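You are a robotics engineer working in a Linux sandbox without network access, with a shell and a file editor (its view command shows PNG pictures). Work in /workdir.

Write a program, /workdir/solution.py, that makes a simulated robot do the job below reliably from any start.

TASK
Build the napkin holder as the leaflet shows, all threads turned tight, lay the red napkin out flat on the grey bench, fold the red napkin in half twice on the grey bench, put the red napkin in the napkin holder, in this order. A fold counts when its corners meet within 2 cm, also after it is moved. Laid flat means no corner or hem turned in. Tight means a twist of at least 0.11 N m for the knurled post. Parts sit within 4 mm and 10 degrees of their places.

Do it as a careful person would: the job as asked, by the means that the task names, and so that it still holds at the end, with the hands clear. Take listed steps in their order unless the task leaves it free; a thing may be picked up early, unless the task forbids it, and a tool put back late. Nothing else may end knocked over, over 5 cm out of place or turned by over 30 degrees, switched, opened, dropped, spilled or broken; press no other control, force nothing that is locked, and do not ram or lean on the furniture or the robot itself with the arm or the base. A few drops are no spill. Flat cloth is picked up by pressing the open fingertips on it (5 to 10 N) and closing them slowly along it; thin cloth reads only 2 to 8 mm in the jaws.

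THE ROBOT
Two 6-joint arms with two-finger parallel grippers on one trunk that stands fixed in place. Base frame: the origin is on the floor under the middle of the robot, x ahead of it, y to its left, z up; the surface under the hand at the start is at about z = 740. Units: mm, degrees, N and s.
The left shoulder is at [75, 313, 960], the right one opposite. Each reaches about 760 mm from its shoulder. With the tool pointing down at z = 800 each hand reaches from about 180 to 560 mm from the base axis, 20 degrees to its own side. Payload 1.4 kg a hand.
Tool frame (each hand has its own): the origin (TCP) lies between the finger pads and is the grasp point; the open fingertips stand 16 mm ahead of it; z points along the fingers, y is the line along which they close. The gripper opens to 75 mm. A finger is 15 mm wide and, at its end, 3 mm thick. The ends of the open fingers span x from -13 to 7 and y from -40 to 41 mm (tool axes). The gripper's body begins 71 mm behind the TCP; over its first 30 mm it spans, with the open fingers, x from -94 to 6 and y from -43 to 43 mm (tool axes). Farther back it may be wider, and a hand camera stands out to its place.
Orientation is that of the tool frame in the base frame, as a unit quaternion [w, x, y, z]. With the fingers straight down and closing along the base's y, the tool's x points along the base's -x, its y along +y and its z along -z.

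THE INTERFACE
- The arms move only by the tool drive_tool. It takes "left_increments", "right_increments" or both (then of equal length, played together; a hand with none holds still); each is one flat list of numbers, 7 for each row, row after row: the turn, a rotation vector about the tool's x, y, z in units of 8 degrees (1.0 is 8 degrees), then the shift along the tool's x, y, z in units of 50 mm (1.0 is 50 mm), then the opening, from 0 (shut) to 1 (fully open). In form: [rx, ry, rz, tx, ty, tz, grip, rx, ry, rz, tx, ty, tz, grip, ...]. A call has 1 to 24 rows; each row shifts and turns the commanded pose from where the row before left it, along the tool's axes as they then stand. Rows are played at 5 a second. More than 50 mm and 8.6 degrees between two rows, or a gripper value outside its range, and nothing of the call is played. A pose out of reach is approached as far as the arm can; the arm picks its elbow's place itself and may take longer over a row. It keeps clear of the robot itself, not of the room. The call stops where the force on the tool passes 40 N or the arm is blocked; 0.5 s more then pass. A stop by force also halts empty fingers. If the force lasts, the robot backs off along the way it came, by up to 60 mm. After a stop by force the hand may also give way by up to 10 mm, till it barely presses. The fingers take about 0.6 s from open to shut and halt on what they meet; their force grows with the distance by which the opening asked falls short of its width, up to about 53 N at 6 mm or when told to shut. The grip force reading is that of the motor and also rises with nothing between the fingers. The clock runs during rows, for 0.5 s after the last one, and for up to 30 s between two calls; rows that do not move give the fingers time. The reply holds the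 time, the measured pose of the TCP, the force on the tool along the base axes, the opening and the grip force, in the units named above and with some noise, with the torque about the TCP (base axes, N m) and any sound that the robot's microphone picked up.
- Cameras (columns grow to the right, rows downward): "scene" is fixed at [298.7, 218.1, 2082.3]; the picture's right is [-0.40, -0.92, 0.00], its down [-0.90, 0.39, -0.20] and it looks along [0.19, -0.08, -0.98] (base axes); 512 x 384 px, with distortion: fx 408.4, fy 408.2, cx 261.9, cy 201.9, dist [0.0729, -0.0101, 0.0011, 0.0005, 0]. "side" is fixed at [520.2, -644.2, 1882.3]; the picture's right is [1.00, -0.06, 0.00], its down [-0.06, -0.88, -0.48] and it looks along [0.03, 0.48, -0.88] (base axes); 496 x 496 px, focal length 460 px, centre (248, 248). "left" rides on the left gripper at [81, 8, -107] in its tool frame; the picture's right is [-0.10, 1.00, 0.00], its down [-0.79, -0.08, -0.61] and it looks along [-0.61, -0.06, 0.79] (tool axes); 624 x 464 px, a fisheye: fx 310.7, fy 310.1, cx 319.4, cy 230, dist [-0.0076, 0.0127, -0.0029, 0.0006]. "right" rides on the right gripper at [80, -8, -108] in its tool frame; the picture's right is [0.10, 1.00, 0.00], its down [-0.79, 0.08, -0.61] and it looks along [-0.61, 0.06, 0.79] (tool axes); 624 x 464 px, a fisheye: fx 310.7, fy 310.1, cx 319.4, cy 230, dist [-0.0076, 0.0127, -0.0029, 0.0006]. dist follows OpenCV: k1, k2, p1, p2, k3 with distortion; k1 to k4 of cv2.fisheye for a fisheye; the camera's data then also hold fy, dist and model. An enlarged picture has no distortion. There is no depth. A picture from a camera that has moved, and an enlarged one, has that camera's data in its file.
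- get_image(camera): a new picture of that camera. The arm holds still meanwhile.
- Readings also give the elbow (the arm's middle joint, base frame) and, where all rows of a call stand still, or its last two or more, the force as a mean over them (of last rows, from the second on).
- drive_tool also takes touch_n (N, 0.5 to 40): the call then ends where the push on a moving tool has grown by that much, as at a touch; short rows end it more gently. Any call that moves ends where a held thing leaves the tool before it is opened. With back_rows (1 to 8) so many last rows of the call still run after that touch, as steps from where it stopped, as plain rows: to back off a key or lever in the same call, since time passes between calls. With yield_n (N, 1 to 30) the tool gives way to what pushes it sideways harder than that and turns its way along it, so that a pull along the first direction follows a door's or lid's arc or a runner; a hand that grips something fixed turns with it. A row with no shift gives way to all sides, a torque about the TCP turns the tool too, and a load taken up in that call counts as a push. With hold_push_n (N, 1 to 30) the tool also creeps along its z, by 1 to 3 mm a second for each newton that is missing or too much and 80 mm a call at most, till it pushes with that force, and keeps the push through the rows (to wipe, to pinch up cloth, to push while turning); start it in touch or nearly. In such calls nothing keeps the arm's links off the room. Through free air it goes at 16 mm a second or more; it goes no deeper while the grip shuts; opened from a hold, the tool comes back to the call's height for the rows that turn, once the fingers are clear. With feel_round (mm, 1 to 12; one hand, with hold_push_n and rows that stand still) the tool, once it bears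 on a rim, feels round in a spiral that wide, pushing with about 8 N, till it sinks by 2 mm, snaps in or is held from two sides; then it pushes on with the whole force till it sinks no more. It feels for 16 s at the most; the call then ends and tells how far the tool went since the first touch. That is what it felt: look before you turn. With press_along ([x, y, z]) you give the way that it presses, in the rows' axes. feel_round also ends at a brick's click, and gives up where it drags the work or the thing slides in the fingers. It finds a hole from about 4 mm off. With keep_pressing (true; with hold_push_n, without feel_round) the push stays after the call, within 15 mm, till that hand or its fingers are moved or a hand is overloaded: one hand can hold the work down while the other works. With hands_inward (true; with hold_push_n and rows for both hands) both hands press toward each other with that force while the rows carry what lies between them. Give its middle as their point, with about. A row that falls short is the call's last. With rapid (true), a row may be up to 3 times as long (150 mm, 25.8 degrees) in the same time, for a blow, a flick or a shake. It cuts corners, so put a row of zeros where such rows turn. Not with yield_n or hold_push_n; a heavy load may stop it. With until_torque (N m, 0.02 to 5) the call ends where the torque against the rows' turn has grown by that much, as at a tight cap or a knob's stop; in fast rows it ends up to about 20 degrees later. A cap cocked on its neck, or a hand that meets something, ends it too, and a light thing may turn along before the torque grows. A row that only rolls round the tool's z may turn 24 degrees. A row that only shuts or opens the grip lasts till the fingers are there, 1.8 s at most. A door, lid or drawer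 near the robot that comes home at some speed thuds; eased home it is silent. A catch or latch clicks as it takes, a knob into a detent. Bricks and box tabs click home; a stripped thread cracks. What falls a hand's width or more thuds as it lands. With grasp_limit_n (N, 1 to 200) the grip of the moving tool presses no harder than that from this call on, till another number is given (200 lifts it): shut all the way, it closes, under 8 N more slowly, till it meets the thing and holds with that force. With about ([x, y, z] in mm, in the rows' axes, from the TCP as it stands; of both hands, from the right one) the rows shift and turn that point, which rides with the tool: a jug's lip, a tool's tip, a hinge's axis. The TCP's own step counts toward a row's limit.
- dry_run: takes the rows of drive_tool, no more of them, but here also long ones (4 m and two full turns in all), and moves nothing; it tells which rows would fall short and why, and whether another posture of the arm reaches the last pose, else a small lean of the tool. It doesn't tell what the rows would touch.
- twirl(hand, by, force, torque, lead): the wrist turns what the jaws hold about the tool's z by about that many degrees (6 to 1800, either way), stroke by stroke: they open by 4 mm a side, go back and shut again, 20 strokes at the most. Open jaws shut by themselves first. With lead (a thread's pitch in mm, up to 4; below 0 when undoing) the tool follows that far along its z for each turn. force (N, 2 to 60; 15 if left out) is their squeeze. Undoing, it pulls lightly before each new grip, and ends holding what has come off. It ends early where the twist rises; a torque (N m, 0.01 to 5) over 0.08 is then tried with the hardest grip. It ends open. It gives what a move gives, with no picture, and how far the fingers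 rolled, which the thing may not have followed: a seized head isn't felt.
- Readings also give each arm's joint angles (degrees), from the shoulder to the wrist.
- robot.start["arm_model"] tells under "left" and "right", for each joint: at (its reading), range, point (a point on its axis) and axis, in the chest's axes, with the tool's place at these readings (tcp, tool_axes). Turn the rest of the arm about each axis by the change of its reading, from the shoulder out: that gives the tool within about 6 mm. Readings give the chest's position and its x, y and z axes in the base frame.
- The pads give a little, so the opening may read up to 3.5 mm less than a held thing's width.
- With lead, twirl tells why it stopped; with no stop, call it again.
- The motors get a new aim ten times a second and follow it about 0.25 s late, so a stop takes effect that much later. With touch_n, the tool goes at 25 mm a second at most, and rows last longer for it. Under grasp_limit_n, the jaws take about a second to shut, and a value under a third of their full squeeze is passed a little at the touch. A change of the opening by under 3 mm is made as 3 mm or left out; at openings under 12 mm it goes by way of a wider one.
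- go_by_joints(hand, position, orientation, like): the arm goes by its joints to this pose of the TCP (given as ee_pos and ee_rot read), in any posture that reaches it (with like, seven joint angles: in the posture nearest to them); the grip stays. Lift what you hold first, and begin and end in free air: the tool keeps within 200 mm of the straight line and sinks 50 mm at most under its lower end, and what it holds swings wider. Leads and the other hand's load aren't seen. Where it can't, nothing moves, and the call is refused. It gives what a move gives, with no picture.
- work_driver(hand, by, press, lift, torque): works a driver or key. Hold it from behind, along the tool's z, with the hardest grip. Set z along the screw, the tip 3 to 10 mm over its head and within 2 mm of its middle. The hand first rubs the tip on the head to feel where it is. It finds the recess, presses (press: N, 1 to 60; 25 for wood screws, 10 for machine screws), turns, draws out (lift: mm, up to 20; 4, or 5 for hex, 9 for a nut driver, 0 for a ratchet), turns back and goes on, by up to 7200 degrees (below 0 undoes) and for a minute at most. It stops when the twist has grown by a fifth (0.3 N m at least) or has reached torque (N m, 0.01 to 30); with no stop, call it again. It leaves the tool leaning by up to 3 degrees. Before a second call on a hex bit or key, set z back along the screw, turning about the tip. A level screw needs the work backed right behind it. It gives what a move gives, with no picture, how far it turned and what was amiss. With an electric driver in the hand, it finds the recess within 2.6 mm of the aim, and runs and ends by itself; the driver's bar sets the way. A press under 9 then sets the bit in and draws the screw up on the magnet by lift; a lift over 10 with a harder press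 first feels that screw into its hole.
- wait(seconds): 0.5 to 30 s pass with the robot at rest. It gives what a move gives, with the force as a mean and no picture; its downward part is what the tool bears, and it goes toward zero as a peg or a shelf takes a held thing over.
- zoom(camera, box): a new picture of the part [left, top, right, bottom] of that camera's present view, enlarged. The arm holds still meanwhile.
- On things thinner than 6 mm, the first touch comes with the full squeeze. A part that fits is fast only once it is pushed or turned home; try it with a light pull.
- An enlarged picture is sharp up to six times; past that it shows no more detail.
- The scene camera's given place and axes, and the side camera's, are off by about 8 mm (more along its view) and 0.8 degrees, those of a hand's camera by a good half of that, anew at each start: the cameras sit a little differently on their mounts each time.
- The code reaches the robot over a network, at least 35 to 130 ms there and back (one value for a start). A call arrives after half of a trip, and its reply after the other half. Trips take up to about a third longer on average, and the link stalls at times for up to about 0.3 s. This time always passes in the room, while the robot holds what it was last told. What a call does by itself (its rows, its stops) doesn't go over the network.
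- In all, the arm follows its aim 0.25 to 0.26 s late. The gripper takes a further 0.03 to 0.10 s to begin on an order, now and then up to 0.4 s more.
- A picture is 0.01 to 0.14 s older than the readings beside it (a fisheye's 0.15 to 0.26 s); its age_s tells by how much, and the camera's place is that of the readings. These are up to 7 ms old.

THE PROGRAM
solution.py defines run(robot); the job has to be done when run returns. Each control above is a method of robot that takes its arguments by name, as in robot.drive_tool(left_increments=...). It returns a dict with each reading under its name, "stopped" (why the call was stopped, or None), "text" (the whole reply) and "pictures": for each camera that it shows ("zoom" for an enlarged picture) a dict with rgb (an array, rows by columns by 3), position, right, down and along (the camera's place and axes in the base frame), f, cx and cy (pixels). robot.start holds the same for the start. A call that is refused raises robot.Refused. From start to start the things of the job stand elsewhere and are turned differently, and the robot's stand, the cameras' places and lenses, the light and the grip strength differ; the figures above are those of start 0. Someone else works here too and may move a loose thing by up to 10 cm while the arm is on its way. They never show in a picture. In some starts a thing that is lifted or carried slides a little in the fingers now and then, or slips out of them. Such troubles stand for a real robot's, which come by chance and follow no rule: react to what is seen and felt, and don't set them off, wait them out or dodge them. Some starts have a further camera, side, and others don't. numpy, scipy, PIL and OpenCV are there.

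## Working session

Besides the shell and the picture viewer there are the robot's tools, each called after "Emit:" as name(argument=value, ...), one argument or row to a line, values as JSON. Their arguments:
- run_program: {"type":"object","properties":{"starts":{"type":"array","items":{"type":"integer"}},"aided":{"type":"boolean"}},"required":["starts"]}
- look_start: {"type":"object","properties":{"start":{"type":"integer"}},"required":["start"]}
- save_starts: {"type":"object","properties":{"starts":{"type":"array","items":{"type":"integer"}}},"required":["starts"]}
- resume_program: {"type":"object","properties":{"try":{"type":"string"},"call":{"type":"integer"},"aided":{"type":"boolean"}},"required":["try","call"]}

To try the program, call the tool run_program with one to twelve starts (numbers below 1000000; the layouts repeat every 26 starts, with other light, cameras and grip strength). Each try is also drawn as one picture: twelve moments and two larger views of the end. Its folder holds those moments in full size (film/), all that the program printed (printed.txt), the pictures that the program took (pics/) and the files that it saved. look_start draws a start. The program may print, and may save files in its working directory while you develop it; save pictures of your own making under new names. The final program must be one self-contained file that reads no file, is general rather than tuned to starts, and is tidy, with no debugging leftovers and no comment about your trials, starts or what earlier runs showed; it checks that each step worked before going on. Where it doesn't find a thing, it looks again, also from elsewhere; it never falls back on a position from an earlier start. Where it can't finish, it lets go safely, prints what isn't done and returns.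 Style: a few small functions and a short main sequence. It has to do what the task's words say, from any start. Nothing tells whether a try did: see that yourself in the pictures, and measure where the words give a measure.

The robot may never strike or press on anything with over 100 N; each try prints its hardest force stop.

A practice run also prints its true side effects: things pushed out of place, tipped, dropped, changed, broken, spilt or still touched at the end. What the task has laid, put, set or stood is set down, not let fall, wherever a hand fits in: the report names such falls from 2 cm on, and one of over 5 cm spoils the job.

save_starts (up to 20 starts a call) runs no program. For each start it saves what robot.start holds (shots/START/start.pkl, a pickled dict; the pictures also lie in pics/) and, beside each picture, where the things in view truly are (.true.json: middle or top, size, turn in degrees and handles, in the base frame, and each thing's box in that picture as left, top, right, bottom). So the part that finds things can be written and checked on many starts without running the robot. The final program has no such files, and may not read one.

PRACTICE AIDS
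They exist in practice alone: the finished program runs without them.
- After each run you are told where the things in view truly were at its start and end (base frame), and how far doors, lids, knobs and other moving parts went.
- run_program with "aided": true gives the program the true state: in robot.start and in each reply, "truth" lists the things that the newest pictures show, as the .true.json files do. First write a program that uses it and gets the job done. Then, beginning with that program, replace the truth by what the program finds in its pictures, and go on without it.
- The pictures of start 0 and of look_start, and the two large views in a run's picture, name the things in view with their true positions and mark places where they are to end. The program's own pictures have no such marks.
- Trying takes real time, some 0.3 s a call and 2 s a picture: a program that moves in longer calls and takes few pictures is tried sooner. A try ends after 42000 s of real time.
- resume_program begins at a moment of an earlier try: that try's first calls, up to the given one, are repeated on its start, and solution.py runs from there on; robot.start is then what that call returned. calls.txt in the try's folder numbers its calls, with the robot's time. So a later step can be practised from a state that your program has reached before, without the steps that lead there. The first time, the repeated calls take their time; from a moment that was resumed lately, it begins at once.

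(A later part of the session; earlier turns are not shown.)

```bash
cd /workdir && ls -la . src dev tests && wc -l src/*.py
```

```text
.:
total 824
drwxr-xr-x 10 agent agent   4096 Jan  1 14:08 .
drwxr-xr-x 22 root  root    4096 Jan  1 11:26 ..
-rw-r--r--  1 agent agent 698228 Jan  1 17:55 a.png
-rw-r--r--  1 agent agent    421 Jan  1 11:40 build.py
drwxr-xr-x  2 agent agent   4096 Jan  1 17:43 cache
drwxr-xr-x  2 agent agent   4096 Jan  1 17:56 dev
drwxr-xr-x  2 agent agent   4096 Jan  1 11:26 pics
drwxr-xr-x 65 agent agent   4096 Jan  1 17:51 runs
drwxr-xr-x 28 agent agent   4096 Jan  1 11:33 shots
-rw-r--r--  1 agent agent  87328 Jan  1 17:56 solution.py
drwxr-xr-x  2 agent agent   4096 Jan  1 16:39 src
drwxr-xr-x  3 agent agent   4096 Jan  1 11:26 start0
drwxr-xr-x  2 agent agent   4096 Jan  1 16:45 tests

dev:
total 2716
drwxr-xr-x  2 agent agent    4096 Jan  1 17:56 .
drwxr-xr-x 10 agent agent    4096 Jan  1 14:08 ..
-rw-r--r--  1 agent agent 2058688 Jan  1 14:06 a.png
-rw-r--r--  1 agent agent  455951 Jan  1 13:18 b.png
-rw-r--r--  1 agent agent     569 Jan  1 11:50 c2.py
-rw-r--r--  1 agent agent     317 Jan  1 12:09 c3.py
-rw-r--r--  1 agent agent     809 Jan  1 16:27 clut.py
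-rw-r--r--  1 agent agent     795 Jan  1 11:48 coarse.py
-rw-r--r--  1 agent agent    5872 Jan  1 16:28 devtail.py
-rw-r--r--  1 agent agent    2760 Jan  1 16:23 dims.py
-rw-r--r--  1 agent agent    1190 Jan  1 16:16 drapes.py
-rw-r--r--  1 agent agent     773 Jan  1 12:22 drift.py
-rw-r--r--  1 agent agent     560 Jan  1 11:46 f2.py
-rw-r--r--  1 agent agent    1589 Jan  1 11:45 fingers.py
-rw-r--r--  1 agent agent     775 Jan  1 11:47 h2.py
-rw-r--r--  1 agent agent    1306 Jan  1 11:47 h3.py
-rw-r--r--  1 agent agent    1446 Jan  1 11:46 holder.py
-rw-r--r--  1 agent agent     761 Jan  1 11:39 kin0.py
-rw-r--r--  1 agent agent    1965 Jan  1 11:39 kin1.py
-rw-r--r--  1 agent agent    1345 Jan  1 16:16 layouts.py
-rw-r--r--  1 agent agent   87328 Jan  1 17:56 lib.py
-rwxr-xr-x  1 agent agent     806 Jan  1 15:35 m.sh
-rw-r--r--  1 agent agent     816 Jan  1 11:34 mont.py
-rw-r--r--  1 agent agent    1266 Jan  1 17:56 moves.py
-rw-r--r--  1 agent agent     380 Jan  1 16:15 plans.py
-rw-r--r--  1 agent agent   14686 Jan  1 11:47 poses.pkl
-rw-r--r--  1 agent agent     433 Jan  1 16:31 s7.py
-rw-r--r--  1 agent agent     709 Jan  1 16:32 s8.py
-rw-r--r--  1 agent agent     518 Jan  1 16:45 s9.py
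-rw-r--r--  1 agent agent     340 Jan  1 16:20 short.py
-rw-r--r--  1 agent agent     403 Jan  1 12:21 show.py
-rw-r--r--  1 agent agent     502 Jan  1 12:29 size.py
-rw-r--r--  1 agent agent    1709 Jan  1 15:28 stiff.py
-rwxr-xr-x  1 agent agent     693 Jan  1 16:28 t.sh
-rw-r--r--  1 agent agent     754 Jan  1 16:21 t1.py
-rw-r--r--  1 agent agent     501 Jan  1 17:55 tail.py
-rw-r--r--  1 agent agent    4251 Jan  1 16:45 util.py
-rw-r--r--  1 agent agent     612 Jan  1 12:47 vc.py
-rw-r--r--  1 agent agent     486 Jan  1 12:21 when.py
-rw-r--r--  1 agent agent     174 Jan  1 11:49 zoomcheck.py

src:
total 112
drwxr-xr-x  2 agent agent  4096 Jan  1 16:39 .
drwxr-xr-x 10 agent agent  4096 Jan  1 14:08 ..
-rw-r--r--  1 agent agent  7578 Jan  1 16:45 a_geometry.py
-rw-r--r--  1 agent agent  7806 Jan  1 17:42 a_vision.py
-rw-r--r--  1 agent agent  3240 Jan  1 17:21 a_zshapes.py
-rw-r--r--  1 agent agent  8614 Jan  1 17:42 b_robot.py
-rw-r--r--  1 agent agent  8260 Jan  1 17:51 c_plan.py
-rw-r--r--  1 agent agent  9954 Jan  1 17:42 d_survey.py
-rw-r--r--  1 agent agent 13234 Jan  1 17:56 e_parts.py
-rw-r--r--  1 agent agent 16092 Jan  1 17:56 f_assemble.py
-rw-r--r--  1 agent agent  3101 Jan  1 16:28 g_cloth.py
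-rw-r--r--  1 agent agent  5854 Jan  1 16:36 h_handling.py
-rw-r--r--  1 agent agent  3595 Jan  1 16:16 i_drape.py

tests:
total 136
drwxr-xr-x  2 agent agent 4096 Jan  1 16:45 .
drwxr-xr-x 10 agent agent 4096 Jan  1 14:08 ..
-rw-r--r--  1 agent agent 2379 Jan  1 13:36 air1.py
-rw-r--r--  1 agent agent  936 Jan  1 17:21 asm1.py
-rw-r--r--  1 agent agent 1044 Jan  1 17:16 asm2.py
-rw-r--r--  1 agent agent 1492 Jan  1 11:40 calib.py
-rw-r--r--  1 agent agent 1174 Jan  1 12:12 close.py
-rw-r--r--  1 agent agent 2070 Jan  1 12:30 cloth0.py
-rw-r--r--  1 agent agent 1415 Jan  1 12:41 cloth1.py
-rw-r--r--  1 agent agent  448 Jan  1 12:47 cloth2.py
-rw-r--r--  1 agent agent 3053 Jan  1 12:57 cloth3.py
-rw-r--r--  1 agent agent 4489 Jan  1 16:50 common.py
-rw-r--r--  1 agent agent 9581 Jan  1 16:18 common_old.py
-rw-r--r--  1 agent agent  939 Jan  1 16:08 dry1.py
-rw-r--r--  1 agent agent 1755 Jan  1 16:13 dry2.py
-rw-r--r--  1 agent agent  957 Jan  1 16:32 dry3.py
-rw-r--r--  1 agent agent  499 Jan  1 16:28 find1.py
-rw-r--r--  1 agent agent 2809 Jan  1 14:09 flat1.py
-rw-r--r--  1 agent agent  895 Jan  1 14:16 flat2.py
-rw-r--r--  1 agent agent  658 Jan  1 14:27 flat3.py
-rw-r--r--  1 agent agent 1312 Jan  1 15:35 flat4.py
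-rw-r--r--  1 agent agent 1676 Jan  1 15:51 fling1.py
-rw-r--r--  1 agent agent 2395 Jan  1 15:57 fold1.py
-rw-r--r--  1 agent agent 1692 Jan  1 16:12 fold2.py
-rw-r--r--  1 agent agent  870 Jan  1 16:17 fold3.py
-rw-r--r--  1 agent agent 1169 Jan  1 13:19 hang.py
-rw-r--r--  1 agent agent  888 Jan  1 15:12 look3.py
-rw-r--r--  1 agent agent 2322 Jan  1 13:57 pinch1.py
-rw-r--r--  1 agent agent  735 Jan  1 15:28 pinch2.py
-rw-r--r--  1 agent agent 1312 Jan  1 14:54 shake1.py
-rw-r--r--  1 agent agent  653 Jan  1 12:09 survey.py
  218 src/a_geometry.py
  164 src/a_vision.py
   63 src/a_zshapes.py
  189 src/b_robot.py
  169 src/c_plan.py
  197 src/d_survey.py
  231 src/e_parts.py
  325 src/f_assemble.py
   53 src/g_cloth.py
  126 src/h_handling.py
   73 src/i_drape.py
 1808 total
```

```bash
cd /workdir && cat src/a_geometry.py src/b_robot.py
```

```text
"""Build the napkin holder, spread the red napkin, fold it twice and lay it in the holder."""
import contextlib
import functools
import itertools

import cv2
import numpy as np
from scipy import ndimage
from scipy.optimize import least_squares
from scipy.spatial.transform import Rotation

# ---------------------------------------------------------------- geometry
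# Poses are 4 x 4 matrices in the base frame; lengths are in mm, angles in degrees.

BENCH_Z = 740.0
X, Y, Z = np.eye(3)
DOWN = np.diag([-1.0, 1.0, -1.0, 1.0])


class Failed(Exception):
    """A step did not work."""


def unit(v):
    v = np.asarray(v, float)
    return v / np.maximum(np.linalg.norm(v, axis=-1, keepdims=True), 1e-9)


def norm(v):
    return np.linalg.norm(v, axis=-1)


def wrap(degrees):
    return (degrees + 180.0) % 360.0 - 180.0


def heading(v):
    return float(np.degrees(np.arctan2(v[1], v[0])))


def pose(position=(0, 0, 0), rotation=None):
    out = np.eye(4)
    out[:3, 3] = position
    if rotation is not None:
        out[:3, :3] = rotation[:3, :3]
    return out


def shift(x=0.0, y=0.0, z=0.0):
    return pose((x, y, z))


def turn(axis, degrees):
    return pose(rotation=cv2.Rodrigues(np.radians(degrees) * unit(axis))[0])


def twist(v):
    """The pose for a shift (first three) and a rotation vector (last three)."""
    return pose(v[:3], cv2.Rodrigues(np.radians(np.asarray(v[3:6], float)))[0])


def untwist(t):
    return np.r_[t[:3, 3], Rotation.from_matrix(t[:3, :3]).as_rotvec(degrees=True)]


def inv(t):
    return np.linalg.inv(t)


def carry(t, points):
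    return np.asarray(points, float) @ t[:3, :3].T + t[:3, 3]


def at(t):
    return t[:3, 3].copy()


def moved(t, by):
    return pose(by + np.zeros(3)) @ t


def blend(a, b, share):
    step = untwist(inv(a) @ b)
    return a @ twist(step * share)


def apart(a, b):
    """Distance and angle between two poses."""
    step = untwist(inv(a) @ b)
    return norm(step[:3]), norm(step[3:])


def flat_pose(x, y, yaw, z=BENCH_Z):
    return shift(x, y, z) @ turn(Z, yaw)


def frame(position, z_axis, y_hint):
    z_axis = unit(z_axis)
    x_axis = unit(np.cross(y_hint, z_axis))
    return pose(position, np.c_[x_axis, np.cross(z_axis, x_axis), z_axis])


# ---------------------------------------------------------------- arm kinematics
# Joint angles are those of the right arm; the left arm is its mirror image.

JOINT_LOW = np.array([-148.0, -88, 2, -88, 2, -118])
JOINT_HIGH = np.array([173.0, 118, 175, 88, 178, 118])
UPPER_ARM, FOREARM, FOREARM_CRANK = 264.0, 252.24, 13.76
WRIST_DROP, WRIST_IN_TOOL = 74.0, np.array([-44.0, 0.0, -166.3])


def shoulder(side):
    return np.array([60.0, 300.0 * side, 960.0])


def arm_frames(side, q):
    """Poses of the shoulder, elbow, wrist and tool; side is 1 for left and -1 for right."""
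    upper = pose(shoulder(side)) @ turn(Z, -side * q[0]) @ shift(20) @ turn(Y, q[1])
    fore = upper @ shift(z=UPPER_ARM) @ turn(Y, q[2] - 90)
    wrist = fore @ shift(245, 0, 60) @ turn(Y, q[3] - 90)
    hand = wrist @ shift(z=-WRIST_DROP) @ turn(X, side * (q[4] - 90)) @ turn(Z, side * q[5])
    return upper, fore, wrist, hand @ DOWN @ pose(-WRIST_IN_TOOL)


def forward(side, q):
    return arm_frames(side, q)[-1]


def inverse(side, tools):
    """Joint angles for one or many tool poses; the elbow bends backward where out of reach."""
    rot = tools[..., :3, :3]
    w = tools[..., :3, 3] + rot @ WRIST_IN_TOOL - shoulder(side)
    swing = np.arctan2(w[..., 1], w[..., 0])
    c, s = np.cos(swing)[..., None], np.sin(swing)[..., None]
    rot = rot @ DOWN[:3, :3]
    row0, row1 = c * rot[..., 0, :] + s * rot[..., 1, :], c * rot[..., 1, :] - s * rot[..., 0, :]
    pitch = np.arctan2(row0[..., 2], rot[..., 2, 2])
    lean = np.arcsin(np.clip(-row1[..., 2], -1, 1))
    roll = np.arctan2(row1[..., 0], row1[..., 1])
    r = np.hypot(w[..., 0], w[..., 1]) - 20 + WRIST_DROP * np.sin(pitch)
    z = w[..., 2] + WRIST_DROP * np.cos(pitch)
    d2 = r * r + z * z
    cosine = (d2 - UPPER_ARM ** 2 - FOREARM ** 2) / (2 * UPPER_ARM * FOREARM)
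    elbow = np.sign(1 - cosine) * np.arccos(np.clip(1 - np.abs(1 - cosine), -1, 1))
    lift = np.arctan2(r, z) - np.arctan2(FOREARM * np.sin(elbow), UPPER_ARM + FOREARM * np.cos(elbow))
    q = np.degrees(np.stack([-side * swing, lift, elbow, pitch - lift - elbow, side * lean, side * roll], -1))
    return q + [0, 0, FOREARM_CRANK, 180 - FOREARM_CRANK, 90, 0]


def joint_slack(q):
    """Degrees left to the nearest joint stop, with 3 mm of spare reach counted as one; negative where out of reach."""
    room = np.minimum(q - JOINT_LOW, JOINT_HIGH - q)
    bend = np.radians(q[..., 2] - FOREARM_CRANK)
    room[..., 2] = np.minimum(JOINT_HIGH[2] - q[..., 2], np.sign(bend) * (UPPER_ARM + FOREARM) * (1 - np.cos(bend / 2)) / 3)
    return room.min(-1)


# ---------------------------------------------------------------- pictures

class View:
    """A picture with its camera; the camera's axes are right, down and along."""

    def __init__(self, data):
        self.rgb = np.ascontiguousarray(data["rgb"])
        axes = np.c_[data["right"], data["down"], data["along"]]
        self.pose = pose(data["position"], Rotation.from_matrix(axes).as_matrix())
        self.focal = np.array([data["f"], data.get("fy", data["f"])])
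        self.centre = np.array([data["cx"], data["cy"]]) - 0.5
        self.dist = np.asarray(data.get("dist", np.zeros(5)), float)
        self.fisheye = data.get("model") == "fisheye"
        self.size = np.array(self.rgb.shape[1::-1])
        self.tones = {}
        self.hand = self.tool = self.width = None

    def project(self, points):
        return self.pixels(carry(inv(self.pose), points))

    def pixels(self, p):
        """Pixels of points given in the camera's own frame."""
        k = self.dist
        if self.fisheye:
            r = np.maximum(norm(p[..., :2]), 1e-9)
            a = np.arctan2(r, p[..., 2])
            flat = p[..., :2] * (a * np.polyval([k[3], k[2], k[1], k[0], 1], a * a) / r)[..., None]
        else:
            flat = np.clip(p[..., :2] / np.maximum(p[..., 2:], 1e-3), -2, 2)
            x, y = flat[..., 0], flat[..., 1]
            r2 = x * x + y * y
            skew = np.stack([2 * k[2] * x * y + k[3] * (r2 + 2 * x * x), k[2] * (r2 + 2 * y * y) + 2 * k[3] * x * y], -1)
            flat = flat * np.polyval([k[4], k[1], k[0], 1], r2)[..., None] + skew
        return flat * self.focal + self.centre

    def rays(self, pixels):
        pixels = np.asarray(pixels, float)
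        flat = (pixels - self.centre) / self.focal
        k = self.dist
        if self.fisheye:
            r = np.maximum(norm(flat), 1e-9)
            a = r
            for _ in range(5):
                a = r / np.polyval([k[3], k[2], k[1], k[0], 1], a * a)
            local = np.concatenate([flat * (np.sin(a) / r)[..., None], np.cos(a)[..., None]], -1)
        else:
            flat = cv2.undistortPoints(flat.reshape(-1, 1, 2), np.eye(3), k).reshape(flat.shape)
            local = unit(np.concatenate([flat, np.ones_like(flat[..., :1])], -1))
        return local @ self.pose[:3, :3].T

    def on_level(self, pixels, z):
        rays = self.rays(pixels)
        return at(self.pose) + rays * ((z - self.pose[2, 3]) / rays[..., 2:])

    def inside(self, pixels, margin=2):
        return np.all((pixels >= margin) & (pixels <= self.size - 1 - margin), -1)


def sample(image, pixels):
    """Picture values at fractional pixels, given as rows by columns by 2."""
    return cv2.remap(image, np.asarray(pixels, np.float32), None, cv2.INTER_LINEAR)


# ---------------------------------------------------------------- moving the arms

JAW_SPAN = 75.0
JOINT_STIFFNESS = np.array([1.2, 1.2, 1.2, 0.3, 0.2, 0.2])  # N m per degree


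class Hand:
    """One arm. Poses are true ones: the motors' readings corrected by `offsets` and `base`."""

    def __init__(self, rig, name, side):
        self.rig, self.name, self.side = rig, name, side
        self.offsets, self.base = np.zeros(6), np.zeros(3)
        self.update(rig.robot.start)
        self.command = self.read.copy()
        self.opening = self.width
        self.mount = inv(self.read) @ View(rig.robot.start["pictures"][name]).pose
        self.part = self.grasp = None

    def update(self, reply):
        w, x, y, z = reply[self.name + "_ee_rot"]
        self.read = pose(reply[self.name + "_ee_pos"], Rotation.from_quat([x, y, z, w]).as_matrix())
        self.width = reply[self.name + "_grip_width"]
        self.force = np.array(reply.get(self.name + "_mean force", reply[self.name + "_wrist_force"]))

    def true(self, read):
        q = inverse(self.side, read)
        return moved(forward(self.side, q + self.offsets) @ inv(forward(self.side, q)) @ read, self.base)

    def motors(self, tool):
        """What the motors read at a true pose."""
        q = self.joints(tool)
        return forward(self.side, q) @ inv(forward(self.side, q + self.offsets)) @ moved(tool, -self.base)

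    def joints(self, tools):
        """Motor angles for one or many true poses."""
        tools = np.array(tools)
        tools[..., :3, 3] -= self.base
        return inverse(self.side, tools) - self.offsets

    def slack(self, tools):
        return joint_slack(self.joints(tools))

    @property
    def pose(self):
        return self.true(self.read)

    @property
    def aim(self):
        return self.true(self.command)

    def line(self, goal, step=45.0, start=None):
        """Poses along the straight way to the goal."""
        start = self.aim if start is None else start
        length, angle = apart(start, goal)
        count = int(max(1, np.ceil(length / step), np.ceil(angle / 7.5)))
        return [blend(start, goal, (i + 1) / count) for i in range(count)]

    def arc(self, goal, start=None):
        """Poses along the way on which all joints turn evenly."""
        start = self.aim if start is None else start
        q0, q1 = self.joints(start), self.joints(goal)
        count = max(2, int(np.abs(q1 - q0).max() / 7))
        while True:
            path = [moved(forward(self.side, q + self.offsets), self.base) for q in np.linspace(q0, q1, count + 1)]
            steps = np.array([apart(a, b) for a, b in zip(path, path[1:])]).max(0) / [45, 7.5]
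            if steps.max() <= 1:
                return path[1:]
            count = max(count + 1, int(count * steps.max()))

    def rows(self, path):
        """Turn (pose, opening) pairs into increments, and advance the commanded pose."""
        out = []
        for goal, opening in path:
            if self.slack(goal) < -8:
                raise Failed(f"the {self.name} hand cannot reach {at(goal).round()}")
            command = self.motors(goal)
            step = untwist(inv(self.command) @ command)
            out += [*(step[3:] / 8), *(step[:3] / 50), np.clip(opening / JAW_SPAN, 0, 1)]
            self.command, self.opening = command, opening
        return [float(v) for v in out]

    def follow(self, poses, opening=None, **options):
        opening = self.opening if opening is None else opening
        return self.rig.drive({self: [(p, opening) for p in poses]}, **options)

    def go(self, goal, step=45.0, opening=None, **options):
        return self.follow(self.line(goal, step), opening, **options)

    def nudge(self, by, step=45.0, **options):
        return self.go(moved(self.aim, by), step, **options)

    def jaws(self, opening, **options):
        """Set the opening and give the fingers time."""
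        self.follow([self.aim] * 2, opening, **options)
        return self.width

    def settle(self, goal, within=1.0, tries=5):
        return self.rig.settle({self: goal}, within, tries)

    def corrected(self, goal, gain=0.8):
        """The aim that should bring the soft joints from where they rest to the goal."""
        q = self.joints(self.aim) + gain * (self.joints(goal) - self.joints(self.pose))
        aim = moved(forward(self.side, q + self.offsets), self.base) if joint_slack(q) > 0 else goal
        return aim if apart(aim, goal)[0] < 18 else goal

    def pushing(self, tool, force, point=(0, 0, 0)):
        """The aim that makes the soft joints bear on something at this pose with a force at a point of the tool."""
        q = self.joints(tool) + self.offsets
        ways = [carry(forward(self.side, q + 0.01 * e) - forward(self.side, q), point) for e in np.eye(6)]
        torques = np.array(ways) @ force / np.radians(0.01) / 1000
        return moved(forward(self.side, q + torques / JOINT_STIFFNESS), self.base)

    def picture(self):
        return self.mounted(self.rig.picture(self.name))

    def mounted(self, view):
        view.hand, view.tool, view.width = self, self.pose, self.width
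        view.pose = view.tool @ self.mount
        return view


class Rig:
    """The robot with both hands and its cameras."""

    def __init__(self, robot):
        self.robot = robot
        self.left, self.right = Hand(self, "left", 1), Hand(self, "right", -1)
        self.hands = (self.left, self.right)
        self.scene_pose = View(robot.start["pictures"]["scene"]).pose

    def other(self, hand):
        return self.left if hand is self.right else self.right

    def update(self, reply):
        for hand in self.hands:
            hand.update(reply)
            if hand.part is not None:
                hand.part.pose = hand.pose @ hand.grasp
        self.reply = reply
        return reply

    def drive(self, paths, **options):
        """Play (pose, opening) pairs for one or both hands; returns why they were cut short, if they were."""
        count = max(len(path) for path in paths.values())
        paths = {hand: [(hand.aim, None)] + path + path[-1:] * (count - len(path)) for hand, path in paths.items()}
        longest = np.array([47.0, 8.1]) * (3 if options.get("rapid") else 1)
        cuts = np.max([[np.ceil(apart(a, b) / longest + 1e-6).max() for (a, _), (b, _) in zip(path, path[1:])] for path in paths.values()], 0)
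        paths = {hand: [(blend(a, b, (i + 1) / n), opening) for (a, _), (b, opening), n in zip(path, path[1:], cuts) for i in range(int(n))]
                 for hand, path in paths.items()}
        for first in range(0, int(cuts.sum()), 24):
            rows = {hand.name + "_increments": hand.rows(path[first:first + 24]) for hand, path in paths.items()}
            reply = self.update(self.robot.drive_tool(**rows, **options))
            short = [hand for hand in paths if hand.name + " hand out of reach" in reply["text"]]
            for hand in paths if reply["stopped"] else short:
                hand.command = hand.read.copy()
            if reply["stopped"] or short:
                return reply["stopped"] or "out of reach"
        return None

    def settle(self, goals, within=1.0, tries=5):
        """Correct the aims till the hands rest at their goals."""
        for _ in range(tries):
            off = {hand: goal for hand, goal in goals.items()
                   if np.any(np.array(apart(hand.pose, goal)) > [within, 0.5 * within])}
            if not off:
                break
            self.drive({hand: [(p, hand.opening) for p in hand.line(hand.corrected(goal))] for hand, goal in off.items()})

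    def picture(self, camera):
        return View(self.robot.get_image(camera=camera)["pictures"][camera])

    def overview(self):
        view = self.picture("scene")
        view.pose = self.scene_pose
        return view

    def zoom(self, view, points, least=80):
        """An enlarged picture of the part of a view that holds the points."""
        pixels = np.clip(view.project(points), 0, view.size)
        half = np.maximum(np.ptp(pixels, axis=0) / 2 + 6, least / 2 * view.size / view.size.max())
        half = np.minimum(half, view.size / 2)
        middle = np.clip((pixels.min(0) + pixels.max(0)) / 2, half, view.size - half)
        corners = [int(round(v)) for v in np.r_[middle - half, middle + half]]
        camera = view.hand.name if view.hand else "scene"
        near = View(self.robot.zoom(camera=camera, box=corners)["pictures"]["zoom"])
        near.pose, near.hand, near.tool, near.width = view.pose, view.hand, view.tool, view.width
        return near
```

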